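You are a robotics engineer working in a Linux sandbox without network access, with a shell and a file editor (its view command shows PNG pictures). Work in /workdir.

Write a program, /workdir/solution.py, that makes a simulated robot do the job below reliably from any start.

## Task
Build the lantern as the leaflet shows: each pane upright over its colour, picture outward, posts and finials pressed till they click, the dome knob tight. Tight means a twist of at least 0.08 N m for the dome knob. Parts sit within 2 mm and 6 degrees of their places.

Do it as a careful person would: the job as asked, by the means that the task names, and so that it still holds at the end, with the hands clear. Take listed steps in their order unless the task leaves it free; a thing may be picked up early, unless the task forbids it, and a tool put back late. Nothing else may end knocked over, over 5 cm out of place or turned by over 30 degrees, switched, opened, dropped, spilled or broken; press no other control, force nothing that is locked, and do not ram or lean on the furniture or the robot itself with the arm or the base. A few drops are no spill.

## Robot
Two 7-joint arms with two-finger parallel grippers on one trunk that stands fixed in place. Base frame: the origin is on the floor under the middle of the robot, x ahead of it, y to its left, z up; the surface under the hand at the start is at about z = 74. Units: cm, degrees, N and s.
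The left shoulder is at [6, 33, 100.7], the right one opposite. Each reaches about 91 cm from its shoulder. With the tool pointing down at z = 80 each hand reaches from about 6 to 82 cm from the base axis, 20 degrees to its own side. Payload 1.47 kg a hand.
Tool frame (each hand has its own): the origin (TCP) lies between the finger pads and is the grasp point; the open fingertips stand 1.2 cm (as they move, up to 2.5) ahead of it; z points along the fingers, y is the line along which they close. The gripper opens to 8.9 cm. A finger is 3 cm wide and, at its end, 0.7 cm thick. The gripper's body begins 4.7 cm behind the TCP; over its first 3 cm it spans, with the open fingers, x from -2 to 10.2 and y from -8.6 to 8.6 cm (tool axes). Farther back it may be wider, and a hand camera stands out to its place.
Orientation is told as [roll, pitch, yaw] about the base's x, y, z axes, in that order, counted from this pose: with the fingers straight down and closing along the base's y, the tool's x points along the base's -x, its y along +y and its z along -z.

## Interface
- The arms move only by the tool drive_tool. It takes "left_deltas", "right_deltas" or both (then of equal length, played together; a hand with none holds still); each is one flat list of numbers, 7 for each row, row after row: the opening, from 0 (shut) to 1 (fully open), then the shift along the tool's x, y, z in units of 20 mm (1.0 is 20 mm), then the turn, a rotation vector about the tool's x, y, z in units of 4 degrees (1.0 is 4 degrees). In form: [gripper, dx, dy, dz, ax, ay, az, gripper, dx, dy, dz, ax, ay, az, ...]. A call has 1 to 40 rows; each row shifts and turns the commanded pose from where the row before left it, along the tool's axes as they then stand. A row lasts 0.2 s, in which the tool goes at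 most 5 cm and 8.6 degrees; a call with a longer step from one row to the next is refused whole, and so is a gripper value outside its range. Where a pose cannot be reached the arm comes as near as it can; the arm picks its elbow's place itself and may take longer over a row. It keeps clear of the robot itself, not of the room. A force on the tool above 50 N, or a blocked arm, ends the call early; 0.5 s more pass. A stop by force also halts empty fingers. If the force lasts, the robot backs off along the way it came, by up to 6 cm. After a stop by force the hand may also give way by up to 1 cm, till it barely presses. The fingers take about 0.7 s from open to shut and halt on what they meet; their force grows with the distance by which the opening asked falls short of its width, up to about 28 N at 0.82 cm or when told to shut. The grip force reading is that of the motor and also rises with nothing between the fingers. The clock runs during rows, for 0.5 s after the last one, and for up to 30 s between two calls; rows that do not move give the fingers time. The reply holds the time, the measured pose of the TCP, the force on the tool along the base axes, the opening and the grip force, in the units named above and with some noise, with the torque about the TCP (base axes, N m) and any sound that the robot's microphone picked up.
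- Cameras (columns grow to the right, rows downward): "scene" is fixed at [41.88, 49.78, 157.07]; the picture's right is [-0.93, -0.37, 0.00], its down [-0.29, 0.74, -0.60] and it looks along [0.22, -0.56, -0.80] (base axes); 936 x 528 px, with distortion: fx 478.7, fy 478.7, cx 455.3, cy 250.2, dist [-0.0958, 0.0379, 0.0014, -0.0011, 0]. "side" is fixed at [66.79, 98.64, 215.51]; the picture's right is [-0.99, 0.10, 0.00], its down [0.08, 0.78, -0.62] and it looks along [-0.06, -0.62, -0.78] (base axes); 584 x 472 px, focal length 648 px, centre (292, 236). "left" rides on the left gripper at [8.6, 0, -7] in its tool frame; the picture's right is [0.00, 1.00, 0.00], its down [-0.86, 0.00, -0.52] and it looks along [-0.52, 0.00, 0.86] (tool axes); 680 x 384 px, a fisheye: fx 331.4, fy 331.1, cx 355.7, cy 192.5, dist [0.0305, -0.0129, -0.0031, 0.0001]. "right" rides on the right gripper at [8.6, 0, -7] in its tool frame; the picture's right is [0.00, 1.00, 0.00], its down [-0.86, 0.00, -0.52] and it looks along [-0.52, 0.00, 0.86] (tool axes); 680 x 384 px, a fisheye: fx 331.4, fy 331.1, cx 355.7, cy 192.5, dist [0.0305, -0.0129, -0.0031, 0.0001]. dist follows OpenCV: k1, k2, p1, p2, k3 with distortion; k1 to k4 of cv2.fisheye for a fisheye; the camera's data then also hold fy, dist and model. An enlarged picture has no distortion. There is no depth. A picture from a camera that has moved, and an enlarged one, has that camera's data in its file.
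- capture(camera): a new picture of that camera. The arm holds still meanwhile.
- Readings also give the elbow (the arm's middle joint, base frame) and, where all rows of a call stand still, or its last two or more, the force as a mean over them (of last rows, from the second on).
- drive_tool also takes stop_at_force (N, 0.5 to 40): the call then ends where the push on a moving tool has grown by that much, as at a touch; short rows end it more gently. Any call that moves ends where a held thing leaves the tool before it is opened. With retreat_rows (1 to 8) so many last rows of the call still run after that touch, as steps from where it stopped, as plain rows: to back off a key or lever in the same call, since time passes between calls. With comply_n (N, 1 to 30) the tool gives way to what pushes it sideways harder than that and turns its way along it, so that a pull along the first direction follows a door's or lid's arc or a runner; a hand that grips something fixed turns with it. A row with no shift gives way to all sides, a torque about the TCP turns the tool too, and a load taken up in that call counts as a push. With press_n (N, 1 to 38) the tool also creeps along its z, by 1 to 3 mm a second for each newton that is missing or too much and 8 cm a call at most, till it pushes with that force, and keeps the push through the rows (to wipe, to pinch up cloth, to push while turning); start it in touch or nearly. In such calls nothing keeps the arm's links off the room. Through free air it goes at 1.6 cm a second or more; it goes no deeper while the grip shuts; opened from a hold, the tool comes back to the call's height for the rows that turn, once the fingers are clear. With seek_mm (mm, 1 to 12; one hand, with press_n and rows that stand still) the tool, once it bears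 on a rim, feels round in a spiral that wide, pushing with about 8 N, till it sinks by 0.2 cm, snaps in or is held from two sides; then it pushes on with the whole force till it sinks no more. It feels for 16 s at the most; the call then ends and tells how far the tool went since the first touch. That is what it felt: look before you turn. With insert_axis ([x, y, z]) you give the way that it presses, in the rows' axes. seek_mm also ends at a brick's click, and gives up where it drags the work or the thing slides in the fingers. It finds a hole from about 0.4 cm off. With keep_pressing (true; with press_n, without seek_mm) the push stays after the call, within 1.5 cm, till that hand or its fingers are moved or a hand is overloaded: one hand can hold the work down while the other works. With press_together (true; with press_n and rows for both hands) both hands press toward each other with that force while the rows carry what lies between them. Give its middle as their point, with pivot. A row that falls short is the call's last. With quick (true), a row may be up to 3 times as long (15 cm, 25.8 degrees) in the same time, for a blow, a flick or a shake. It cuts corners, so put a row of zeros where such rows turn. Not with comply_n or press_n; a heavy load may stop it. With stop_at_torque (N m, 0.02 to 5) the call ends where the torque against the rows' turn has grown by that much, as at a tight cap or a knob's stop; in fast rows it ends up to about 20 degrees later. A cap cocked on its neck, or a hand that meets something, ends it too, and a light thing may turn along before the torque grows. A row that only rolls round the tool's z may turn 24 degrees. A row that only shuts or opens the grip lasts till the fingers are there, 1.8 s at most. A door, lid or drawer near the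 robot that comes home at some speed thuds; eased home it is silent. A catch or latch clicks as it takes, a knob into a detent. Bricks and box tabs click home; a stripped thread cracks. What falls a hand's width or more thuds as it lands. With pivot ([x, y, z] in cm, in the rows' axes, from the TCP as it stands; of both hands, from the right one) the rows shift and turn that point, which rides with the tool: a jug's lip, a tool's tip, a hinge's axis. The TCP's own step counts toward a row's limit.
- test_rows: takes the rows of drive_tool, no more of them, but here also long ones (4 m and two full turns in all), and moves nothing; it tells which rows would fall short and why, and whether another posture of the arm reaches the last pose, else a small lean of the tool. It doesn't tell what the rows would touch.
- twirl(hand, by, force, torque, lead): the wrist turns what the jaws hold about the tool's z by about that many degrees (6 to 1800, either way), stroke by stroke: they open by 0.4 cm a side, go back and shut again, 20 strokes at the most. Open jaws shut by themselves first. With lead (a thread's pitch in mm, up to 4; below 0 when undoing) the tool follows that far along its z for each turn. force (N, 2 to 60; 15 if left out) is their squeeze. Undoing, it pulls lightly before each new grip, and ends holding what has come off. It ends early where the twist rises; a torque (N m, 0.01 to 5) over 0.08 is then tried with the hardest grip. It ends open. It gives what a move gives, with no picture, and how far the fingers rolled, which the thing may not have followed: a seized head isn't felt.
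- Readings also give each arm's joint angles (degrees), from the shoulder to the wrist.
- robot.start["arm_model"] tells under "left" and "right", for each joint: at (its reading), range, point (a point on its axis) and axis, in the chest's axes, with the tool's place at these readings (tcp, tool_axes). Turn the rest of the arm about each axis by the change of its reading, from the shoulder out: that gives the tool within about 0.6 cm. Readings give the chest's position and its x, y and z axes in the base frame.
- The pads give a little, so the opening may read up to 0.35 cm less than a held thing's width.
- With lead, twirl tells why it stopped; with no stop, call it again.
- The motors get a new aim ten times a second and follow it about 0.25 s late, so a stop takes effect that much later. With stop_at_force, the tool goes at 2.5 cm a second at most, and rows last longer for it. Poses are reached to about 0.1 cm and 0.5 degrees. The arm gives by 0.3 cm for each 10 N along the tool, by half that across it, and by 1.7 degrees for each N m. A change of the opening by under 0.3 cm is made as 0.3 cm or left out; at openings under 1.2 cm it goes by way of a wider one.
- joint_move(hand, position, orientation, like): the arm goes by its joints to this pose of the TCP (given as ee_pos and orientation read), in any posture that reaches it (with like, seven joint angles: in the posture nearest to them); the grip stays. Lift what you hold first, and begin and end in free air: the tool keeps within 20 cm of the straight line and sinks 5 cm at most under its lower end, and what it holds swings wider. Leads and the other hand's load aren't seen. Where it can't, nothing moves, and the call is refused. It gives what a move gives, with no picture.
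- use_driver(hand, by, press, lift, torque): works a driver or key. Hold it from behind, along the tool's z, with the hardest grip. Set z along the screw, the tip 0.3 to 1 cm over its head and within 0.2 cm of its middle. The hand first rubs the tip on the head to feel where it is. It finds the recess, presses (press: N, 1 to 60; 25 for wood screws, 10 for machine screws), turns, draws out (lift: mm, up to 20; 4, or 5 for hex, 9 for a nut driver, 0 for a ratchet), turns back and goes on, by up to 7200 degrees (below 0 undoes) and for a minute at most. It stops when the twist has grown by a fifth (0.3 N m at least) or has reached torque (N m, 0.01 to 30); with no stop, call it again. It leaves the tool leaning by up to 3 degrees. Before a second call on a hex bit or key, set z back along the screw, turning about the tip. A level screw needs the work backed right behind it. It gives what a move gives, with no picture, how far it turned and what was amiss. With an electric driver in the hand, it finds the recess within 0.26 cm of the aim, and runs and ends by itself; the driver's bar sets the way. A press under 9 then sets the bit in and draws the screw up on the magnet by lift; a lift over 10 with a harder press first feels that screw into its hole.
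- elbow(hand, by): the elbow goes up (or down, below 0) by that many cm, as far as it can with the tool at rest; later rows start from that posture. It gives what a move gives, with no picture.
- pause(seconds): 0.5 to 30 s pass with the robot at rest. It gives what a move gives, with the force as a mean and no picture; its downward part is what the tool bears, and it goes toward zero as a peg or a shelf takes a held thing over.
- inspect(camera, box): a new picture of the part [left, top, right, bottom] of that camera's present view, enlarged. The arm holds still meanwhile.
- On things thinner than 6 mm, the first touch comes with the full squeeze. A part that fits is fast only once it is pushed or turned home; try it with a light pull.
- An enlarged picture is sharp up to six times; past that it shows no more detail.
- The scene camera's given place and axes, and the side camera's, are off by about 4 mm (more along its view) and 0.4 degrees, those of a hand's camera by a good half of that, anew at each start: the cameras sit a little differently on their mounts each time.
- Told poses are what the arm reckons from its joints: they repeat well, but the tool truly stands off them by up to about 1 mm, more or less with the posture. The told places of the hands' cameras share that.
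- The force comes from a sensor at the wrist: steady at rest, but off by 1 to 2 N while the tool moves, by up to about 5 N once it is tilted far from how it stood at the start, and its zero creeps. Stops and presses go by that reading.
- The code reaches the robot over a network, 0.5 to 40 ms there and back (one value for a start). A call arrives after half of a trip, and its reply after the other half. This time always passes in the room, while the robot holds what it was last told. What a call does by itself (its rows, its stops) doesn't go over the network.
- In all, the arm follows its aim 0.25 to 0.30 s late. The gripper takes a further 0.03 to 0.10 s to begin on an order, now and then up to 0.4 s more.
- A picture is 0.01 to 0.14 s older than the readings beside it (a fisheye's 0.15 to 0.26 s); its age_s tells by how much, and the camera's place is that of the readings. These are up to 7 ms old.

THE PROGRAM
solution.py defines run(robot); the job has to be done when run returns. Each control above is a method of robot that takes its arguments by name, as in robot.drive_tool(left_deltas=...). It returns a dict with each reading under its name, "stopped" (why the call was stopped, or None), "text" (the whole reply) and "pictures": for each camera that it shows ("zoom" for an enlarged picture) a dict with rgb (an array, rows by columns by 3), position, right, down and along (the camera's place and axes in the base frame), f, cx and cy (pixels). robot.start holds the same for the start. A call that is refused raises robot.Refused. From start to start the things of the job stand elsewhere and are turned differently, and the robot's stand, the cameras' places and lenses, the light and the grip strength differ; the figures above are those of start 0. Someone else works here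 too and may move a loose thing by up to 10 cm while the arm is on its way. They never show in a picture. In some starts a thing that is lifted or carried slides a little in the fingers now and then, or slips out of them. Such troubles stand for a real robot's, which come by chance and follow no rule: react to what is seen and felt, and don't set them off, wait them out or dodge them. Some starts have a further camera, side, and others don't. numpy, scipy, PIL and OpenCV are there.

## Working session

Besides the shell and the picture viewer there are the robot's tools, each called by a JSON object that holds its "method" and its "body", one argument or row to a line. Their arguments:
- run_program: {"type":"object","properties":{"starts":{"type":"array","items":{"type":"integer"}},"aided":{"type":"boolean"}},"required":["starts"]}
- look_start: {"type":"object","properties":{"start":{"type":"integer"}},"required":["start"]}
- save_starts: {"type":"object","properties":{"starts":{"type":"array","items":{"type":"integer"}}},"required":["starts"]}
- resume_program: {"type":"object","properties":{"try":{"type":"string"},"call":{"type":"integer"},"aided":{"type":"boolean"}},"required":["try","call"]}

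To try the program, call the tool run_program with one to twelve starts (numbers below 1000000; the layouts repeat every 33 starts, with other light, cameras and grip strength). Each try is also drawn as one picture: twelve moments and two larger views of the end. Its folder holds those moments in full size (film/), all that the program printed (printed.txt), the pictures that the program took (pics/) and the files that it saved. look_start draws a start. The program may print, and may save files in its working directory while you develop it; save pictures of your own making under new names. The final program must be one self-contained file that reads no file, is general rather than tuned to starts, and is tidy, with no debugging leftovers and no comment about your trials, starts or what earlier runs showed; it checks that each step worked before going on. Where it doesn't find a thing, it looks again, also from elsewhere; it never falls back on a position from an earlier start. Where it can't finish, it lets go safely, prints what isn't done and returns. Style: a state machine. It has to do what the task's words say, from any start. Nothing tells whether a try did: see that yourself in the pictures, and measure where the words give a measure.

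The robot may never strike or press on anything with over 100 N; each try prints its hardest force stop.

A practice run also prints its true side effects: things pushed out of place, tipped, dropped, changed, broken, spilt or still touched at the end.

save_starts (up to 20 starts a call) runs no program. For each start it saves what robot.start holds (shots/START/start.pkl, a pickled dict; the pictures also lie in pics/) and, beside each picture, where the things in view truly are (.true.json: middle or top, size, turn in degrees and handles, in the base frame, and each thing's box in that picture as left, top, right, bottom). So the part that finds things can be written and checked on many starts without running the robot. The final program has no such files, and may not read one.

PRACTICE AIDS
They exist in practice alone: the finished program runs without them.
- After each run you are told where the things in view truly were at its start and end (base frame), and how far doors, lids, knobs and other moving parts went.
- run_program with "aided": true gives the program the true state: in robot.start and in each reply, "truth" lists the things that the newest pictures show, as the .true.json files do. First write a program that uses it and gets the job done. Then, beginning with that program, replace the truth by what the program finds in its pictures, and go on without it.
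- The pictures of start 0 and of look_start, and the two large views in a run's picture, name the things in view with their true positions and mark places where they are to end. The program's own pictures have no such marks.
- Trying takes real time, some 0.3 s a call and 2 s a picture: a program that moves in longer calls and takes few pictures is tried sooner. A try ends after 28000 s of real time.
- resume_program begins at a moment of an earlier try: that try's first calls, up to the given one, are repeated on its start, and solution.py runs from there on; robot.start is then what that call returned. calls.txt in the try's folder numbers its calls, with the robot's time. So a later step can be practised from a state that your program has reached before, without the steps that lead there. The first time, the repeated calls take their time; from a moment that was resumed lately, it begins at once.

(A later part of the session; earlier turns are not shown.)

{"method": "run_program", "body": {
  "starts": [333,335,337,338,340,343,347,348,349,350,355,360],
  "aided": true
}}

```text
start 333: the program ran to its end; ended at 2015 s after 1187 calls; force stops 0; side effects: none; picture: runs/024_start333/film.png
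truly, at the start (base frame, cm): battery tea light middle [67.6, 3.1, 76.6], turned -74.0 degrees; blue pane middle [58.8, 17.3, 80.3], turned -90.0 degrees; green pane middle [42.8, 17.3, 80.3], turned -90.0 degrees; yellow pane middle [58.8, 27.7, 80.3], turned -90.0 degrees; red pane middle [42.8, 27.7, 80.3], turned -90.0 degrees; lantern roof middle [52.0, -25.2, 77.6], turned -90.0 degrees; grooved post middle [64.0, -12.7, 80.8], turned -90.0 degrees; grooved post middle [64.0, -17.9, 80.8], turned -90.0 degrees; grooved post middle [64.0, -23.1, 80.8], turned -90.0 degrees; grooved post middle [64.0, -28.3, 80.8], turned -90.0 degrees; corner finial middle [33.9, -14.3, 74.9], turned 117.0 degrees; corner finial middle [36.4, 7.4, 75.7], turned 102.0 degrees; corner finial middle [43.6, -3.2, 75.7], turned -21.0 degrees; corner finial middle [41.5, -6.9, 75.7], turned 2.0 degrees; dome knob middle [49.2, -13.3, 76.2], turned -44.0 degrees; front pane rack middle [43.0, 22.5, 75.9], turned -90.0 degrees
truly, at the end (base frame, cm): battery tea light middle [53.9, 1.0, 77.6], turned 44.0 degrees; blue pane middle [58.6, 0.7, 81.7], turned 86.0 degrees; green pane middle [54.2, 5.7, 81.7], turned 176.0 degrees; yellow pane middle [53.6, -3.7, 81.7], turned -4.0 degrees; red pane middle [49.2, 1.3, 81.7], turned -94.0 degrees; lantern roof middle [53.9, 1.0, 88.8], turned -3.0 degrees; grooved post middle [58.9, 5.3, 81.3], turned -4.0 degrees; grooved post middle [58.2, -4.0, 81.3], turned -4.0 degrees; grooved post middle [49.5, 6.0, 81.3], turned -4.0 degrees; grooved post middle [48.9, -3.4, 81.3], turned -4.0 degrees; corner finial middle [58.8, 5.4, 88.9], turned -100.0 degrees; corner finial middle [58.3, -4.0, 88.9], turned -136.0 degrees; corner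 finial middle [49.0, -3.5, 88.9], turned 39.0 degrees; corner finial middle [49.4, 5.9, 88.9], turned 9.0 degrees; dome knob middle [53.9, 1.0, 92.5], turned -167.0 degrees; front pane rack middle [43.0, 22.5, 75.9], turned -90.0 degrees
join: the post does not go in
The lantern is built.
[1187 calls, 126 views, 2256s real, t=2015]

start 335: the program ran to its end; ended at 900 s after 492 calls; force stops 0; side effects: none; picture: runs/024_start335/film.png
truly, at the start (base frame, cm): battery tea light middle [42.2, 9.6, 76.6], turned -21.0 degrees; blue pane middle [63.8, 22.3, 80.3], turned -90.0 degrees; green pane middle [47.8, 22.3, 80.3], turned -90.0 degrees; yellow pane middle [63.8, 32.7, 80.3], turned -90.0 degrees; red pane middle [47.8, 32.7, 80.3], turned -90.0 degrees; lantern roof middle [57.0, -20.2, 77.6], turned -90.0 degrees; grooved post middle [69.0, -7.7, 80.8], turned -90.0 degrees; grooved post middle [69.0, -12.9, 80.8], turned -90.0 degrees; grooved post middle [69.0, -18.1, 80.8], turned -90.0 degrees; grooved post middle [69.0, -23.3, 80.8], turned -90.0 degrees; corner finial middle [71.0, 1.0, 75.7], turned -31.0 degrees; corner finial middle [48.4, 10.9, 75.7], turned 17.0 degrees; corner finial middle [48.5, 3.7, 75.7], turned 15.0 degrees; corner finial middle [59.6, -6.3, 75.7], turned -38.0 degrees; dome knob middle [48.0, -6.9, 76.2], turned 29.0 degrees; front pane rack middle [48.0, 27.5, 75.9], turned -90.0 degrees
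truly, at the end (base frame, cm): battery tea light middle [58.9, 6.1, 77.6], turned -172.0 degrees; blue pane middle [63.8, 22.3, 80.3], turned -90.0 degrees; green pane middle [47.8, 22.3, 80.3], turned -90.0 degrees; yellow pane middle [63.8, 32.7, 80.3], turned -90.0 degrees; red pane middle [47.8, 32.7, 80.3], turned -90.0 degrees; lantern roof middle [57.0, -20.2, 77.6], turned -90.0 degrees; grooved post middle [63.6, 10.8, 81.3], turned -179.0 degrees; grooved post middle [63.7, 1.4, 81.3], turned 0.0 degrees; grooved post middle [60.0, -12.0, 75.6], turned -44.0 degrees; grooved post middle [54.2, 10.7, 81.3], turned 0.0 degrees; corner finial middle [45.8, -19.3, 75.7], turned -151.0 degrees; corner finial middle [43.3, -11.9, 75.7], turned 149.0 degrees; corner finial middle [43.3, -1.1, 75.7], turned -149.0 degrees; corner finial middle [59.6, -6.3, 75.7], turned -38.0 degrees; dome knob middle [48.0, -6.9, 76.2], turned 29.0 degrees; front pane rack middle [48.0, 27.5, 75.9], turned -90.0 degrees
join: the post slipped out of the fingers
choose: there is no way to handle the post
choose: there is no way to handle the post
choose: there is no way to handle the post
choose: there is no way to handle the post
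[492 calls, 74 views, 925s real, t=900]

start 337: the program ran to its end; ended at 2172 s after 1216 calls; force stops 0; side effects: none; picture: runs/024_start337/film.png
truly, at the start (base frame, cm): battery tea light middle [47.9, 6.2, 76.6], turned 19.0 degrees; blue pane middle [68.8, 22.3, 80.3], turned -90.0 degrees; green pane middle [52.8, 22.3, 80.3], turned -90.0 degrees; yellow pane middle [68.8, 32.7, 80.3], turned -90.0 degrees; red pane middle [52.8, 32.7, 80.3], turned -90.0 degrees; lantern roof middle [62.0, -20.2, 77.6], turned -90.0 degrees; grooved post middle [74.0, -7.7, 80.8], turned -90.0 degrees; grooved post middle [74.0, -12.9, 80.8], turned -90.0 degrees; grooved post middle [74.0, -18.1, 80.8], turned -90.0 degrees; grooved post middle [74.0, -23.3, 80.8], turned -90.0 degrees; corner finial middle [49.0, -1.2, 75.7], turned 69.0 degrees; corner finial middle [66.9, -2.9, 75.7], turned -20.0 degrees; corner finial middle [42.3, -22.0, 74.7], turned 94.0 degrees; corner finial middle [49.6, -27.6, 75.7], turned 101.0 degrees; dome knob middle [51.6, -11.3, 76.2], turned 125.0 degrees; front pane rack middle [53.0, 27.5, 75.9], turned -90.0 degrees
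truly, at the end (base frame, cm): battery tea light middle [64.2, 5.9, 77.6], turned 7.0 degrees; blue pane middle [68.9, 5.6, 81.7], turned 87.0 degrees; green pane middle [64.4, 10.6, 81.7], turned 177.0 degrees; yellow pane middle [63.9, 1.2, 81.7], turned -3.0 degrees; red pane middle [59.5, 6.1, 81.7], turned -93.0 degrees; lantern roof middle [64.2, 5.9, 88.8], turned -2.0 degrees; grooved post middle [69.2, 10.3, 81.3], turned 177.0 degrees; grooved post middle [68.6, 0.9, 81.3], turned 177.0 degrees; grooved post middle [59.8, 10.9, 81.3], turned 177.0 degrees; grooved post middle [59.2, 1.5, 81.3], turned -4.0 degrees; corner finial middle [69.1, 10.4, 88.9], turned -61.0 degrees; corner finial middle [68.7, 1.0, 88.9], turned -98.0 degrees; corner finial middle [59.7, 10.8, 88.9], turned 147.0 degrees; corner finial middle [59.3, 1.4, 88.9], turned 30.0 degrees; dome knob middle [64.2, 5.9, 92.5], turned -88.0 degrees; front pane rack middle [52.9, 27.5, 75.9], turned -90.0 degrees
join: the tea light slipped out of the fingers
join: the pane sticks on its way in
The lantern is built.
[1216 calls, 143 views, 2348s real, t=2172]

start 338: the program ran to its end; ended at 1814 s after 1068 calls; force stops 0; side effects: none; picture: runs/024_start338/film.png
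truly, at the start (base frame, cm): battery tea light middle [37.7, 3.0, 76.6], turned 6.0 degrees; blue pane middle [53.8, 12.3, 80.3], turned -90.0 degrees; green pane middle [37.8, 12.3, 80.3], turned -90.0 degrees; yellow pane middle [53.8, 22.7, 80.3], turned -90.0 degrees; red pane middle [37.8, 22.7, 80.3], turned -90.0 degrees; lantern roof middle [42.2, -34.8, 77.6], turned -102.0 degrees; grooved post middle [59.0, -17.7, 80.8], turned -90.0 degrees; grooved post middle [59.0, -22.9, 80.8], turned -90.0 degrees; grooved post middle [59.0, -28.1, 80.8], turned -90.0 degrees; grooved post middle [59.0, -33.3, 80.8], turned -90.0 degrees; corner finial middle [28.0, -22.3, 74.9], turned -172.0 degrees; corner finial middle [32.3, -15.1, 75.7], turned 58.0 degrees; corner finial middle [32.4, -6.4, 75.7], turned 9.0 degrees; corner finial middle [52.9, -15.3, 75.7], turned 55.0 degrees; dome knob middle [42.2, -19.1, 76.2], turned -113.0 degrees; front pane rack middle [38.0, 17.5, 75.9], turned -90.0 degrees
truly, at the end (base frame, cm): battery tea light middle [49.1, -4.0, 77.6], turned 90.0 degrees; blue pane middle [53.7, -3.9, 81.7], turned 91.0 degrees; green pane middle [49.0, 0.8, 81.7], turned -179.0 degrees; yellow pane middle [49.1, -8.7, 81.7], turned 1.0 degrees; red pane middle [44.3, -4.0, 81.7], turned -89.0 degrees; lantern roof middle [49.1, -3.9, 88.8], turned 2.0 degrees; grooved post middle [53.7, 0.8, 81.3], turned 0.0 degrees; grooved post middle [53.8, -8.6, 81.3], turned 1.0 degrees; grooved post middle [44.3, 0.7, 81.3], turned 1.0 degrees; grooved post middle [44.4, -8.7, 81.3], turned 1.0 degrees; corner finial middle [53.9, -8.5, 88.9], turned 62.0 degrees; corner finial middle [44.2, 0.6, 88.9], turned -176.0 degrees; corner finial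 middle [53.6, 0.9, 88.9], turned -5.0 degrees; corner finial middle [44.5, -8.8, 88.9], turned -132.0 degrees; dome knob middle [49.1, -3.9, 92.5], turned -112.0 degrees; front pane rack middle [37.9, 17.5, 75.9], turned -90.0 degrees
pick: the right hand finds no way
The lantern is built.
[1068 calls, 127 views, 2008s real, t=1814]

start 340: the program ran to its end; ended at 1960 s after 1191 calls; force stops 0; side effects: none; picture: runs/024_start340/film.png
truly, at the start (base frame, cm): battery tea light middle [62.1, 4.4, 76.6], turned -72.0 degrees; blue pane middle [53.8, 17.3, 80.3], turned -90.0 degrees; green pane middle [37.8, 17.3, 80.3], turned -90.0 degrees; yellow pane middle [53.8, 27.7, 80.3], turned -90.0 degrees; red pane middle [37.8, 27.7, 80.3], turned -90.0 degrees; lantern roof middle [44.9, -23.2, 77.6], turned 61.0 degrees; grooved post middle [59.0, -12.7, 80.8], turned -90.0 degrees; grooved post middle [59.0, -17.9, 80.8], turned -90.0 degrees; grooved post middle [59.0, -23.1, 80.8], turned -90.0 degrees; grooved post middle [59.0, -28.3, 80.8], turned -90.0 degrees; corner finial middle [32.5, 10.0, 75.7], turned -34.0 degrees; corner finial middle [41.3, -8.4, 75.7], turned 44.0 degrees; corner finial middle [53.0, -10.8, 75.7], turned 39.0 degrees; corner finial middle [30.4, -11.4, 75.7], turned -60.0 degrees; dome knob middle [47.2, -10.6, 76.2], turned 134.0 degrees; front pane rack middle [38.0, 22.5, 75.9], turned -90.0 degrees
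truly, at the end (base frame, cm): battery tea light middle [49.1, 1.0, 77.6], turned 49.0 degrees; blue pane middle [53.7, 1.1, 81.7], turned 90.0 degrees; green pane middle [49.0, 5.7, 81.7], turned -180.0 degrees; yellow pane middle [49.1, -3.7, 81.7], turned 0.0 degrees; red pane middle [44.3, 1.0, 81.7], turned -90.0 degrees; lantern roof middle [48.9, 1.1, 88.8], turned -180.0 degrees; grooved post middle [53.7, 5.7, 81.3], turned 0.0 degrees; grooved post middle [53.7, -3.6, 81.3], turned 1.0 degrees; grooved post middle [44.3, 5.7, 81.3], turned 0.0 degrees; grooved post middle [44.3, -3.7, 81.3], turned 0.0 degrees; corner finial middle [53.7, -3.6, 88.9], turned -134.0 degrees; corner finial middle [44.3, -3.6, 88.9], turned 13.0 degrees; corner finial middle [44.2, 5.8, 88.9], turned -136.0 degrees; corner finial middle [53.6, 5.8, 88.9], turned -5.0 degrees; dome knob middle [44.2, -14.0, 76.2], turned 90.0 degrees; lantern base middle [49.0, 1.0, 75.8], turned -90.0 degrees
set_down: the finial slipped out of the fingers
pick: the right hand finds no way
pick: the right hand finds no way
pick: the right hand finds no way
[1191 calls, 145 views, 2006s real, t=1960]

start 343: the program ran to its end; ended at 2292 s after 1322 calls; force stops 0; side effects: none; picture: runs/024_start343/film.png
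truly, at the start (base frame, cm): battery tea light middle [47.5, -15.3, 76.6], turned 77.0 degrees; blue pane middle [68.8, 12.3, 80.3], turned -90.0 degrees; green pane middle [52.8, 12.3, 80.3], turned -90.0 degrees; yellow pane middle [68.8, 22.7, 80.3], turned -90.0 degrees; red pane middle [52.8, 22.7, 80.3], turned -90.0 degrees; lantern roof middle [59.5, -35.5, 77.6], turned -88.0 degrees; grooved post middle [74.0, -17.7, 80.8], turned -90.0 degrees; grooved post middle [74.0, -22.9, 80.8], turned -90.0 degrees; grooved post middle [74.0, -28.1, 80.8], turned -90.0 degrees; grooved post middle [74.0, -33.3, 80.8], turned -90.0 degrees; corner finial middle [42.2, -22.6, 74.9], turned -4.0 degrees; corner finial middle [53.6, -1.0, 75.7], turned 79.0 degrees; corner finial middle [49.8, -39.2, 74.9], turned -94.0 degrees; corner finial middle [45.5, -2.8, 75.7], turned 28.0 degrees; dome knob middle [55.2, -19.5, 76.2], turned 109.0 degrees; front pane rack middle [53.0, 17.5, 75.9], turned -90.0 degrees
truly, at the end (base frame, cm): battery tea light middle [63.8, -3.8, 77.6], turned 139.0 degrees; blue pane middle [68.5, -4.6, 81.7], turned 80.0 degrees; green pane middle [64.6, 0.8, 81.7], turned 170.0 degrees; yellow pane middle [63.0, -8.5, 81.7], turned -10.0 degrees; red pane middle [59.2, -3.0, 81.7], turned -100.0 degrees; lantern roof middle [63.8, -3.8, 88.8], turned 81.0 degrees; grooved post middle [69.3, 0.0, 81.3], turned 169.0 degrees; grooved post middle [67.6, -9.3, 81.3], turned -10.0 degrees; grooved post middle [60.0, 1.7, 81.3], turned -10.0 degrees; grooved post middle [58.4, -7.6, 81.3], turned -10.0 degrees; corner finial middle [67.7, -9.2, 88.9], turned -41.0 degrees; corner finial middle [59.9, 1.6, 88.9], turned -43.0 degrees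; corner finial middle [58.5, -7.7, 88.9], turned -102.0 degrees; corner finial middle [69.2, 0.1, 88.9], turned -66.0 degrees; dome knob middle [63.8, -3.8, 92.5], turned -168.0 degrees; front pane rack middle [52.9, 17.5, 75.9], turned -90.0 degrees
pick: the fingers did not close well on the tea light
join: the post slipped out of the fingers
set_down: the finial slipped out of the fingers
set_down: the dome knob slipped out of the fingers
The lantern is built.
[1322 calls, 167 views, 2338s real, t=2292]

start 347: the program ran to its end; ended at 1766 s after 1128 calls; force stops 0; side effects: ln knob on the floor; picture: runs/024_start347/film.png
truly, at the start (base frame, cm): battery tea light middle [49.5, -20.8, 76.6], turned -141.0 degrees; blue pane middle [68.8, 7.3, 80.3], turned -90.0 degrees; green pane middle [52.8, 7.3, 80.3], turned -90.0 degrees; yellow pane middle [68.8, 17.7, 80.3], turned -90.0 degrees; red pane middle [52.8, 17.7, 80.3], turned -90.0 degrees; lantern roof middle [59.5, -39.4, 77.6], turned -96.0 degrees; grooved post middle [74.0, -22.7, 80.8], turned -90.0 degrees; grooved post middle [74.0, -27.9, 80.8], turned -90.0 degrees; grooved post middle [74.0, -33.1, 80.8], turned -90.0 degrees; grooved post middle [74.0, -38.3, 80.8], turned -90.0 degrees; corner finial middle [49.9, -5.3, 75.7], turned 81.0 degrees; corner finial middle [49.8, -14.9, 75.7], turned 23.0 degrees; corner finial middle [49.0, -27.5, 75.7], turned -18.0 degrees; corner finial middle [46.0, -8.1, 75.7], turned -33.0 degrees; dome knob middle [60.0, -23.4, 76.2], turned 175.0 degrees; front pane rack middle [53.0, 12.5, 75.9], turned -90.0 degrees
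truly, at the end (base frame, cm): battery tea light middle [64.1, -8.9, 77.6], turned -26.0 degrees; blue pane middle [68.8, -9.1, 81.7], turned 90.0 degrees; green pane middle [64.1, -4.3, 81.7], turned 180.0 degrees; yellow pane middle [64.1, -13.7, 81.7], turned -1.0 degrees; red pane middle [59.4, -8.9, 81.7], turned -90.0 degrees; lantern roof middle [64.2, -9.1, 88.8], turned 0.0 degrees; grooved post middle [68.8, -4.3, 81.3], turned 180.0 degrees; grooved post middle [68.8, -13.7, 81.3], turned 0.0 degrees; grooved post middle [59.4, -4.3, 81.3], turned -1.0 degrees; grooved post middle [59.4, -13.7, 81.3], turned -1.0 degrees; corner finial middle [68.8, -13.8, 88.9], turned -29.0 degrees; corner finial middle [59.5, -4.3, 88.9], turned -31.0 degrees; corner finial middle [59.4, -13.7, 88.9], turned -2.0 degrees; corner finial middle [68.9, -4.4, 88.9], turned -45.0 degrees; dome knob middle [-74.3, -98.7, 1.1], turned -17.0 degrees; front pane rack middle [53.1, 12.5, 75.9], turned -90.0 degrees
set_down: the dome knob slipped out of the fingers
survey: the dome knob is not to be seen
choose: the dome knob is not to be seen
[1128 calls, 127 views, 1880s real, t=1766]

start 348: the program ran to its end; ended at 1613 s after 1342 calls; force stops 0; side effects: none; picture: runs/024_start348/film.png
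truly, at the start (base frame, cm): battery tea light middle [28.7, -23.9, 76.3], turned 79.0 degrees; blue pane middle [53.8, 12.3, 80.3], turned -90.0 degrees; green pane middle [37.8, 12.3, 80.3], turned -90.0 degrees; yellow pane middle [53.8, 22.7, 80.3], turned -90.0 degrees; red pane middle [37.8, 22.7, 80.3], turned -90.0 degrees; lantern roof middle [44.8, -34.6, 77.6], turned 17.0 degrees; grooved post middle [59.0, -17.7, 80.8], turned -90.0 degrees; grooved post middle [59.0, -22.9, 80.8], turned -90.0 degrees; grooved post middle [59.0, -28.1, 80.8], turned -90.0 degrees; grooved post middle [59.0, -33.3, 80.8], turned -90.0 degrees; corner finial middle [35.3, 2.2, 75.7], turned 48.0 degrees; corner finial middle [32.4, -2.5, 75.7], turned -59.0 degrees; corner finial middle [32.5, -12.8, 75.7], turned -9.0 degrees; corner finial middle [31.9, -30.6, 75.7], turned -1.0 degrees; dome knob middle [39.7, -18.2, 76.2], turned 135.0 degrees; front pane rack middle [38.0, 17.5, 75.9], turned -90.0 degrees
truly, at the end (base frame, cm): battery tea light middle [49.0, -4.0, 77.6], turned -101.0 degrees; blue pane middle [53.7, -4.0, 81.7], turned 89.0 degrees; green pane middle [49.0, 0.7, 81.7], turned 180.0 degrees; yellow pane middle [48.9, -8.8, 81.7], turned 0.0 degrees; red pane middle [44.3, -3.9, 81.7], turned -90.0 degrees; lantern roof middle [48.9, -4.0, 88.8], turned 180.0 degrees; grooved post middle [53.7, 0.7, 81.3], turned 0.0 degrees; grooved post middle [53.6, -8.7, 81.3], turned 0.0 degrees; grooved post middle [44.3, 0.7, 81.3], turned -1.0 degrees; grooved post middle [44.2, -8.7, 81.3], turned -1.0 degrees; corner finial middle [53.6, -8.8, 88.9], turned -167.0 degrees; corner finial middle [53.6, 0.6, 88.9], turned 42.0 degrees; corner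 finial middle [64.7, -12.6, 74.7], turned -148.0 degrees; corner finial middle [44.2, 0.7, 88.9], turned -104.0 degrees; dome knob middle [39.7, -18.2, 76.2], turned 135.0 degrees; post rack middle [59.0, -25.5, 75.5], turned -90.0 degrees
join: the finial slipped out of the fingers
pick: the fingers did not close well on the finial
choose: there is no way to handle the finial
choose: there is no way to handle the finial
choose: there is no way to handle the finial
[1342 calls, 136 views, 1914s real, t=1613]

start 349: the program ran to its end; ended at 311 s after 139 calls; force stops 0; side effects: none; picture: runs/024_start349/film.png
truly, at the start (base frame, cm): battery tea light middle [62.3, 17.7, 76.6], turned -169.0 degrees; blue pane middle [68.8, 17.3, 80.3], turned -90.0 degrees; green pane middle [52.8, 17.3, 80.3], turned -90.0 degrees; yellow pane middle [68.8, 27.7, 80.3], turned -90.0 degrees; red pane middle [52.8, 27.7, 80.3], turned -90.0 degrees; lantern roof middle [62.0, -25.2, 77.6], turned -90.0 degrees; grooved post middle [74.0, -12.7, 80.8], turned -90.0 degrees; grooved post middle [74.0, -17.9, 80.8], turned -90.0 degrees; grooved post middle [74.0, -23.1, 80.8], turned -90.0 degrees; grooved post middle [74.0, -28.3, 80.8], turned -90.0 degrees; corner finial middle [66.2, -13.3, 75.7], turned 101.0 degrees; corner finial middle [54.9, -1.3, 75.7], turned 90.0 degrees; corner finial middle [45.6, -31.0, 75.7], turned 17.0 degrees; corner finial middle [45.6, -20.5, 75.7], turned 1.0 degrees; dome knob middle [60.8, -14.2, 76.2], turned -82.0 degrees; front pane rack middle [53.0, 22.5, 75.9], turned -90.0 degrees
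truly, at the end (base frame, cm): battery tea light middle [63.8, 0.1, 77.7], turned 169.0 degrees; blue pane middle [68.8, 17.3, 80.3], turned -90.0 degrees; green pane middle [52.8, 17.3, 80.3], turned -90.0 degrees; yellow pane middle [68.8, 27.7, 80.3], turned -90.0 degrees; red pane middle [52.8, 27.7, 80.3], turned -90.0 degrees; lantern roof middle [62.0, -25.2, 77.6], turned -90.0 degrees; grooved post middle [74.0, -12.7, 80.8], turned -90.0 degrees; grooved post middle [74.0, -17.9, 80.8], turned -90.0 degrees; grooved post middle [74.0, -23.1, 80.8], turned -90.0 degrees; grooved post middle [74.0, -28.3, 80.8], turned -90.0 degrees; corner finial middle [66.2, -13.3, 75.7], turned 101.0 degrees; corner finial middle [54.9, -1.3, 75.7], turned 90.0 degrees; corner finial middle [45.6, -31.0, 75.7], turned 17.0 degrees; corner finial middle [45.6, -20.5, 75.7], turned 1.0 degrees; dome knob middle [60.8, -14.2, 76.2], turned -82.0 degrees; front pane rack middle [53.0, 22.5, 75.9], turned -90.0 degrees
join: the tea light slipped out of the fingers
survey: the tea light is not to be seen
choose: the tea light is not to be seen
[139 calls, 34 views, 326s real, t=311]

start 350: the program ran to its end; ended at 1623 s after 1341 calls; force stops 0; side effects: none; picture: runs/024_start350/film.png
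truly, at the start (base frame, cm): battery tea light middle [37.5, 1.8, 76.6], turned 161.0 degrees; blue pane middle [58.8, 22.3, 80.3], turned -90.0 degrees; green pane middle [42.8, 22.3, 80.3], turned -90.0 degrees; yellow pane middle [58.8, 32.7, 80.3], turned -90.0 degrees; red pane middle [42.8, 32.7, 80.3], turned -90.0 degrees; lantern roof middle [52.0, -20.2, 77.6], turned -90.0 degrees; grooved post middle [64.0, -7.7, 80.8], turned -90.0 degrees; grooved post middle [64.0, -12.9, 80.8], turned -90.0 degrees; grooved post middle [64.0, -18.1, 80.8], turned -90.0 degrees; grooved post middle [64.0, -23.3, 80.8], turned -90.0 degrees; corner finial middle [53.5, -3.4, 75.7], turned 104.0 degrees; corner finial middle [39.4, -18.3, 75.7], turned -14.0 degrees; corner finial middle [34.7, -31.9, 74.7], turned 18.0 degrees; corner finial middle [31.7, -11.5, 74.9], turned 143.0 degrees; dome knob middle [52.0, -8.2, 76.2], turned 156.0 degrees; lantern base middle [54.0, 6.0, 75.8], turned -90.0 degrees
truly, at the end (base frame, cm): battery tea light middle [54.1, 6.1, 77.6], turned 11.0 degrees; blue pane middle [58.7, 6.0, 81.7], turned 90.0 degrees; green pane middle [54.0, 10.7, 81.7], turned 180.0 degrees; yellow pane middle [54.0, 1.3, 81.7], turned 0.0 degrees; red pane middle [49.3, 6.1, 81.7], turned -90.0 degrees; lantern roof middle [54.0, 6.1, 88.8], turned -180.0 degrees; grooved post middle [58.7, 10.7, 81.3], turned 0.0 degrees; grooved post middle [58.7, 1.3, 81.3], turned 0.0 degrees; grooved post middle [49.3, 10.7, 81.3], turned 0.0 degrees; grooved post middle [49.3, 1.3, 81.3], turned 179.0 degrees; corner finial middle [58.7, 1.4, 88.9], turned -15.0 degrees; corner finial middle [49.2, 10.7, 88.9], turned -34.0 degrees; corner finial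 middle [34.7, -31.9, 74.7], turned 18.0 degrees; corner finial middle [58.6, 10.8, 88.9], turned 14.0 degrees; dome knob middle [52.0, -8.2, 76.2], turned 156.0 degrees; post rack middle [64.0, -15.5, 75.5], turned -90.0 degrees
pick: the fingers met something on their way down
choose: there is no way to handle the finial
choose: there is no way to handle the finial
choose: there is no way to handle the finial
[1341 calls, 126 views, 2120s real, t=1613]

start 355: the program ran to its end; ended at 736 s after 444 calls; force stops 0; side effects: ln blue pane is still touched; picture: runs/024_start355/film.png
truly, at the start (base frame, cm): battery tea light middle [72.9, -6.2, 76.6], turned 32.0 degrees; blue pane middle [63.8, 12.3, 80.3], turned -90.0 degrees; green pane middle [47.8, 12.3, 80.3], turned -90.0 degrees; yellow pane middle [63.8, 22.7, 80.3], turned -90.0 degrees; red pane middle [47.8, 22.7, 80.3], turned -90.0 degrees; lantern roof middle [50.1, -26.7, 77.6], turned 95.0 degrees; grooved post middle [69.0, -17.7, 80.8], turned -90.0 degrees; grooved post middle [69.0, -22.9, 80.8], turned -90.0 degrees; grooved post middle [69.0, -28.1, 80.8], turned -90.0 degrees; grooved post middle [69.0, -33.3, 80.8], turned -90.0 degrees; corner finial middle [70.5, 5.7, 75.7], turned -32.0 degrees; corner finial middle [41.0, -13.3, 75.7], turned -28.0 degrees; corner finial middle [39.4, -6.3, 75.2], turned 138.0 degrees; corner finial middle [41.1, -33.1, 75.7], turned 91.0 degrees; dome knob middle [49.3, -16.7, 76.2], turned 75.0 degrees; front pane rack middle [48.0, 17.5, 75.9], turned -90.0 degrees
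truly, at the end (base frame, cm): battery tea light middle [60.3, -10.9, 77.6], turned -134.0 degrees; blue pane middle [53.4, 18.1, 102.4], turned 0.0 degrees; green pane middle [63.6, -7.7, 81.7], turned 134.0 degrees; yellow pane middle [63.8, 22.7, 80.3], turned -90.0 degrees; red pane middle [47.8, 22.7, 80.3], turned -90.0 degrees; lantern roof middle [50.1, -26.7, 77.6], turned 95.0 degrees; grooved post middle [67.0, -11.1, 81.3], turned -46.0 degrees; grooved post middle [60.2, -17.7, 81.3], turned -46.0 degrees; grooved post middle [60.4, -4.4, 81.3], turned -46.0 degrees; grooved post middle [53.7, -10.9, 81.3], turned -46.0 degrees; corner finial middle [43.2, -0.8, 75.7], turned -150.0 degrees; corner finial middle [41.0, -13.3, 75.7], turned -28.0 degrees; corner finial middle [39.4, -6.3, 75.2], turned 138.0 degrees; corner finial middle [41.1, -33.1, 75.7], turned 91.0 degrees; dome knob middle [49.3, -16.7, 76.2], turned 75.0 degrees; front pane rack middle [48.0, 17.5, 75.9], turned -90.0 degrees
join: the lantern is not where it was
join: the left hand finds no way
join: the left hand finds no way
[444 calls, 64 views, 868s real, t=736]

start 360: the program ran to its end; ended at 1754 s after 995 calls; force stops 0; side effects: none; picture: runs/024_start360/film.png
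truly, at the start (base frame, cm): battery tea light middle [72.5, 4.0, 76.6], turned -116.0 degrees; blue pane middle [63.8, 22.3, 80.3], turned -90.0 degrees; green pane middle [47.8, 22.3, 80.3], turned -90.0 degrees; yellow pane middle [63.8, 32.7, 80.3], turned -90.0 degrees; red pane middle [47.8, 32.7, 80.3], turned -90.0 degrees; lantern roof middle [55.7, -24.7, 77.6], turned 58.0 degrees; grooved post middle [69.0, -7.7, 80.8], turned -90.0 degrees; grooved post middle [69.0, -12.9, 80.8], turned -90.0 degrees; grooved post middle [69.0, -18.1, 80.8], turned -90.0 degrees; grooved post middle [69.0, -23.3, 80.8], turned -90.0 degrees; corner finial middle [50.3, -1.9, 75.7], turned -26.0 degrees; corner finial middle [42.6, -26.0, 75.7], turned -19.0 degrees; corner finial middle [40.6, 1.0, 75.7], turned 38.0 degrees; corner finial middle [43.1, -4.3, 75.7], turned 45.0 degrees; dome knob middle [50.2, -8.1, 76.2], turned -130.0 degrees; front pane rack middle [48.0, 27.5, 75.9], turned -90.0 degrees
truly, at the end (base frame, cm): battery tea light middle [59.0, 6.0, 77.6], turned 26.0 degrees; blue pane middle [63.6, 5.4, 81.7], turned 83.0 degrees; green pane middle [59.5, 10.7, 81.7], turned 173.0 degrees; yellow pane middle [58.5, 1.3, 81.7], turned -7.0 degrees; red pane middle [54.3, 6.5, 81.7], turned -97.0 degrees; lantern roof middle [59.0, 6.0, 88.8], turned 174.0 degrees; grooved post middle [64.2, 10.1, 81.3], turned 173.0 degrees; grooved post middle [63.1, 0.8, 81.3], turned -7.0 degrees; grooved post middle [54.9, 11.2, 81.3], turned -6.0 degrees; grooved post middle [53.8, 1.9, 81.3], turned -6.0 degrees; corner finial middle [54.8, 11.2, 88.9], turned -168.0 degrees; corner finial middle [53.8, 1.8, 88.9], turned -6.0 degrees; corner finial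 middle [64.1, 10.2, 88.9], turned -65.0 degrees; corner finial middle [63.2, 0.9, 88.9], turned -4.0 degrees; dome knob middle [59.0, 6.0, 92.5], turned 22.0 degrees; front pane rack middle [47.9, 27.5, 75.9], turned -90.0 degrees
The lantern is built.
[995 calls, 115 views, 1887s real, t=1754]
```

```bash
du -sh /workdir/runs; df -h /workdir | tail -1
```

```text
1.5G	/workdir/runs
/dev/vda        252G  3.1G   79G   4% /
```

```bash
cd /workdir; wc -l dev/src/*.py; ls runs | tail -20; cat dev/src/70_builder.py
```

```text
  178 dev/src/00_head.py
  251 dev/src/10_arm.py
  127 dev/src/20_view.py
  169 dev/src/30_shapes.py
  106 dev/src/40_fit.py
  153 dev/src/45_search.py
  253 dev/src/50_bench.py
  135 dev/src/60_pilot.py
  240 dev/src/65_plan.py
  301 dev/src/70_builder.py
 1913 total
019_start130
019_start131
020_start2
021_start203
022_start200
023_start300
023_start305
023_start307
024_start333
024_start335
024_start337
024_start338
024_start340
024_start343
024_start347
024_start348
024_start349
024_start350
024_start355
024_start360


# ---------------------------------------------------------------------------------------------
# The state machine
# ---------------------------------------------------------------------------------------------

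PATIENCE = 10  # failures in a row after which the job is given up
DETOURS = 8  # how often parts may be set down in a row before that counts as a failure
TOUCH = 4.0  # N with which a part is felt into its place
PRESS = 42.0  # N up to which a post or a finial is pressed till it clicks
TWIST = 0.12  # N m to which the knob is tightened
SEARCH = [(0, 0), (-0.14, 0), (0.14, 0), (0, 0.14), (0, -0.14), (-0.26, 0), (0.26, 0), (0, 0.26),
          (0, -0.26)]


class State(Enum):
    SURVEY = auto()
    CHOOSE = auto()
    PICK = auto()
    SET_DOWN = auto()
    JOIN = auto()
    VERIFY = auto()
    FASTEN = auto()
    CHECK = auto()
    RECOVER = auto()
    FINISH = auto()
    DONE = auto()


class Builder:
    """Each state is a method of the same name that returns the next state or raises Trouble."""

    def __init__(self, robot):
        self.link = Link(robot)
        self.bench = Bench()
        self.pilot = Pilot(self.link, self.bench)
        self.planner = Planner(self.pilot, self.bench)
        self.job = None
        self.calibrated = False
        self.unfastened = []
        self.failures = self.detours = 0

    def run(self):
        state = State.SURVEY
        while state is not State.DONE:
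            self.planner.doubt = 0.5 * self.failures
            try:
                state = getattr(self, state.name.lower())()
            except Trouble as trouble:
                print(f"{state.name.lower()}: {trouble}")
                self.failures += 1
                state = State.RECOVER if self.failures < PATIENCE else State.FINISH

    def survey(self):
        """Looks over the whole table, after a failure from other places, and finds every thing."""
        bench, pilot = self.bench, self.pilot
        shift = self.planner.dice.uniform(-1, 1, 3) * (3, 6, 2) * min(self.failures, 1)
        views = {hand: pilot.overview(hand, shift) for hand in pilot.hands}
        if not all(views.values()):
            raise Trouble("a hand cannot get to where it sees the table")
        if not self.calibrated:
            self.calibrate(views)
        missing = bench.survey(sum(views.values(), []), pilot.held)
        if missing and self.failures < 2:
            raise Trouble(f"the {missing[0].shape.name} is not to be seen")
        return State.CHOOSE

    def calibrate(self, views):
        """Finds each camera's colour cast, and how it sits on its mount, by views of the base."""
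        bench, base = self.bench, self.bench.base
        for hand in views:
            hand.gain = white_balance(views[hand])
        bench.find_lantern(Chart(sum(views.values(), [])))
        for hand in reversed(views):
            self.pilot.park(self.pilot.other(hand))
            hand.opening, hand.mount = 0.0, np.eye(4)
            pictures = views[hand] + self.pilot.circle_round(hand, base)
            if refine([base], pictures, NO_BOXES, base.pose, (0.3, 0.3, 0.08, 0.3, 0.3, 1.5),
                      (0.2, 0.2, 0.3, 0.4, 0.4, 0.4)) < GOOD_FIT:
                raise Trouble("the base is not where it was")
        bench.set_height(base.pose[2, 3])
        self.calibrated = True

    def choose(self):
        """Takes up the next step of the leaflet and plans it."""
        bench, planner = self.bench, self.planner
        if self.pilot.held:
            return State.SET_DOWN if self.job.seat is None else State.JOIN
        if self.unfastened:
            return State.FASTEN
        step = next((step for step in bench.steps if any(part.seat is None for part in step)), None)
        if step is None:
            return State.CHECK
        parts = [part for part in step if part.seat is None and part.pose is not None]
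        if not parts:
            raise Trouble(f"the {step[0].shape.name} is not to be seen")
        part = min(parts, key=lambda part: 100 * part.lies + norm(flat(part.middle))
                   + 20 * planner.doubt * planner.dice.random())
        early = [] if step is not bench.posts else [
            small for small in (*bench.finials, bench.knob)
            if small.pose is not None and planner.hemmed_in(small)]
        part = early[0] if early else part
        if part.shape.profile:
            bench.find_again(part, list(itertools.islice(self.pilot.close_views(part, 5.0), 2)))
        self.job = None if early else planner.standing_up(part) if part.lies else planner.joining(part)
        if not self.job and (part.shape.profile or part.shape is PANE):
            self.job = planner.moving(part)
        if not self.job:
            raise Trouble(f"there is no way to handle the {part.shape.name}")
        return State.PICK

    def pick(self):
        """Looks at the part from just over it, grips it and lifts it free."""
        hand, part, grasp = self.job.hand, self.job.part, self.job.grasp
        hand.opening = grasp.opening
        self.pilot.travel(hand, backed(part.pose @ inv(grasp.hold), APPROACH))
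        if not self.bench.fit_loose(part, zoom(hand, part.corners, 1.5)):
            raise Trouble(f"the {part.shape.name} is not where it was")
        self.approach(hand, part.pose @ inv(grasp.hold))
        hand.grip(0.0)
        if not -0.4 < hand.width - grasp.width < 0.3 or hand.width < grasp.width / 2:
            hand.grip(grasp.opening)
            raise Trouble(f"the fingers did not close well on the {part.shape.name}")
        hand.part, hand.hold = part, inv(hand.pose) @ part.pose
        if hand.shift(Z * HANDLING[part.shape.name].lift, step=0.6):
            raise Trouble(f"the {part.shape.name} does not come free")
        return State.SET_DOWN if self.job.seat is None else State.JOIN

    @staticmethod
    def approach(hand, tool):
        """Brings the open fingers around a part."""
        hand.settle(backed(tool, APPROACH - 0.5), 0.06)
        hand.tare()
        hand.drive(blend(hand.pose, tool, shift=0.5), stop_at_force=8)
        short = norm(hand.pose[:3, 3] - tool[:3, 3])
        hand.ease()
        if short > 0.3:
            raise Trouble("the fingers met something on their way down")

    def let_go(self):
        hand = self.job.hand
        hand.ease()
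        hand.part = None
        hand.grip(max(self.job.grasp.opening, hand.width + 1.0))
        hand.drive(blend(hand.pose, backed(hand.pose, APPROACH), shift=1.2), rest=4)

    def set_down(self):
        """Sets the part down on the mat by touch. One that is set on its foot tips upright."""
        hand, part = self.job.hand, self.job.part
        tool = self.job.goal @ inv(hand.hold)
        self.pilot.travel(hand, moved(tool, Z * 3.0))
        if part.shape is PANE:
            self.feel_in(tool, 1.6, 0.8)
        else:
            hand.settle(moved(tool, Z * 0.8), 0.1)
            hand.tare()
        if hand.feel_down(1.2, 1.5) > 1.0:
            raise Trouble(f"something is in the way of the {part.shape.name}")
        self.let_go()
        if not part.lies:
            part.pose = levelled(part.pose, self.job.goal[2, 3] if part.shape is PANE else self.bench.mat_top)
        self.detours += 1
        if self.detours > DETOURS:
            raise Trouble(f"the {part.shape.name} does not come to rest where it can be built in")
        return State.CHOOSE

    def join(self):
        """Lines the part up over its seat, feels it in and lets it go."""
        hand, part = self.job.hand, self.job.part
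        how = HANDLING[part.shape.name]
        self.pilot.travel(hand, self.over_seat(how.enter + HOVER))
        for _ in range(3):
            self.measure_hold()
            error = inv(hand.pose) @ self.over_seat(how.enter + HOVER)
            if norm(error[:3, 3]) < 0.5 and norm(spin_of(error[:3, :3])) < 3:
                break
            hand.settle(self.over_seat(how.enter + HOVER), 0.1)
        self.feel_in(self.over_seat(0.0), how.enter, how.proof)
        clicks = self.link.clicks
        if how.proof > 1.0:
            hand.feel_down(how.proof - 0.6, TOUCH + 2, step=1.5)
        height = hand.pose[2, 3] - self.over_seat(how.rest)[2, 3]
        if hand.feel_down(height + 0.3, TOUCH) > 0.65:
            raise Trouble(f"the {part.shape.name} sticks on its way in")
        self.let_go()
        if how.fastened and self.link.clicks == clicks:
            self.unfastened.append(part)
        return State.VERIFY

    def feel_in(self, home, enter, proof):
        """Lowers the part from over the height at which it enters to that at which it surely is
        in, both counted from the tool's pose at home. If it is stopped, it tries a little aside."""
        hand, across = self.job.hand, home[:3, 1]
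        for along, aside in SEARCH:
            hand.settle(moved(home, along * np.cross(across, Z) + aside * across + Z * (enter + 0.3)))
            hand.tare()
            if hand.feel_down(enter + 0.3 - proof, TOUCH) < 0.1:
                return
            hand.ease()
            hand.shift(Z * 0.4)
        raise Trouble(f"the {hand.part.shape.name} does not go in")

    def over_seat(self, height):
        """The tool's pose with the part that it holds so high over its seat."""
        return moved(self.bench.seat_pose(self.job.seat), Z * height) @ inv(self.job.hand.hold)

    def measure_hold(self):
        """Finds the lantern, and how the part sits in the fingers, with both hands' cameras."""
        bench, hand, part = self.bench, self.job.hand, self.job.part
        views = [zoom(one, bench.scene(part)) for one in (hand, self.pilot.other(hand))]
        views[1].fingers = hand.pose @ gripper(hand.width)
        bench.fit_held(part, HANDLING[part.shape.name].waist, *views)
        hand.hold = inv(hand.pose) @ part.pose

    def verify(self):
        """Looks, from several sides if need be, whether the part has stayed in its seat."""
        bench, part, seat = self.bench, self.job.part, self.job.seat
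        rest = HANDLING[part.shape.name].rest * (part in self.unfastened)
        views = itertools.chain([zoom(self.job.hand, bench.scene(part))],
                                itertools.islice(self.pilot.close_views(part, 8.0), 3))
        if not any(bench.sits(part, seat, rest, view) for view in views):
            self.unfastened = []
            raise Trouble(f"the {part.shape.name} is not in its place")
        part.seat, part.pose = seat, bench.seat_pose(seat)
        self.failures = self.detours = 0
        return State.CHOOSE

    def fasten(self):
        """Presses a post or a finial home with the fingertips, or screws the knob tight."""
        bench, part = self.bench, self.unfastened[0]
        screwed = part is bench.knob
        grasps = list(top_grasps(KNOB, leans=[0]) if screwed else pressing_grasps(part.shape))
        rest = Z * HANDLING[part.shape.name].rest
        for hand, grasp in self.planner.grips(part, grasps, 0.25):
            self.pilot.park(self.pilot.other(hand))
            hand.opening = grasp.opening
            if self.pilot.fly(hand, backed(part.pose @ inv(grasp.hold), APPROACH)):
                break
        else:
            raise Trouble(f"there is no way to fasten the {part.shape.name}")
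        if not bench.fit_lantern(zoom(hand, bench.scene(part))):
            raise Trouble("the lantern is not where it was")
        tool = moved(part.pose, rest) @ inv(grasp.hold)
        done = self.screw(hand, tool) if screwed else self.press(hand, tool)
        hand.drive(blend(hand.pose, backed(hand.pose, APPROACH - 2), shift=1.5))
        if not done:
            raise Trouble(f"the {part.shape.name} " + ("is not tight" if screwed else "did not click"))
        self.unfastened.remove(part)
        self.failures = 0
        return State.CHOOSE

    def press(self, hand, tool):
        hand.settle(moved(tool, Z * 0.5), 0.08)
        hand.tare()
        clicks = self.link.clicks
        hand.feel_down(1.5, PRESS)
        hand.ease()
        return self.link.clicks > clicks

    def screw(self, hand, tool):
        self.approach(hand, tool)
        for _ in range(4):
            reply = self.link.call("twirl", hand=hand.name, by=1080, force=15, torque=TWIST, lead=1.0)
            if "rose to the torque" in str(reply["stopped"]):
                return True
        return False

    def check(self):
        """Looks over the finished lantern once more."""
        bench = self.bench
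        doubtful = [bench.roof, *bench.finials, bench.knob]
        for view in itertools.islice(self.pilot.close_views(bench.roof, 3.0), 4):
            doubtful = [part for part in doubtful if not bench.sits(part, part.seat, 0.0, view)]
            if not doubtful:
                return State.FINISH
        if bench.roof not in doubtful:
            for part in doubtful:
                part.seat = None
        raise Trouble(f"the {doubtful[0].shape.name} is not in its place")

    def recover(self):
        """Takes the hands clear of everything before the table is looked over again."""
        for hand in self.pilot.hands:
            self.pilot.rise(hand)
        return State.SURVEY

    def finish(self):
        """Lets go, takes the hands clear and tells what is not done."""
        for hand in self.pilot.hands:
            with contextlib.suppress(Trouble):
                self.pilot.rise(hand)
                self.pilot.park(hand)
        undone = [f"{part.shape.name} not {'built in' if part.seat is None else 'fastened'}"
                  for step in self.bench.steps for part in step
                  if part.seat is None or part in self.unfastened]
        print("Not done: " + ", ".join(undone) if undone else "The lantern is built.")
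        return State.DONE


def run(robot):
    Builder(robot).run()
```

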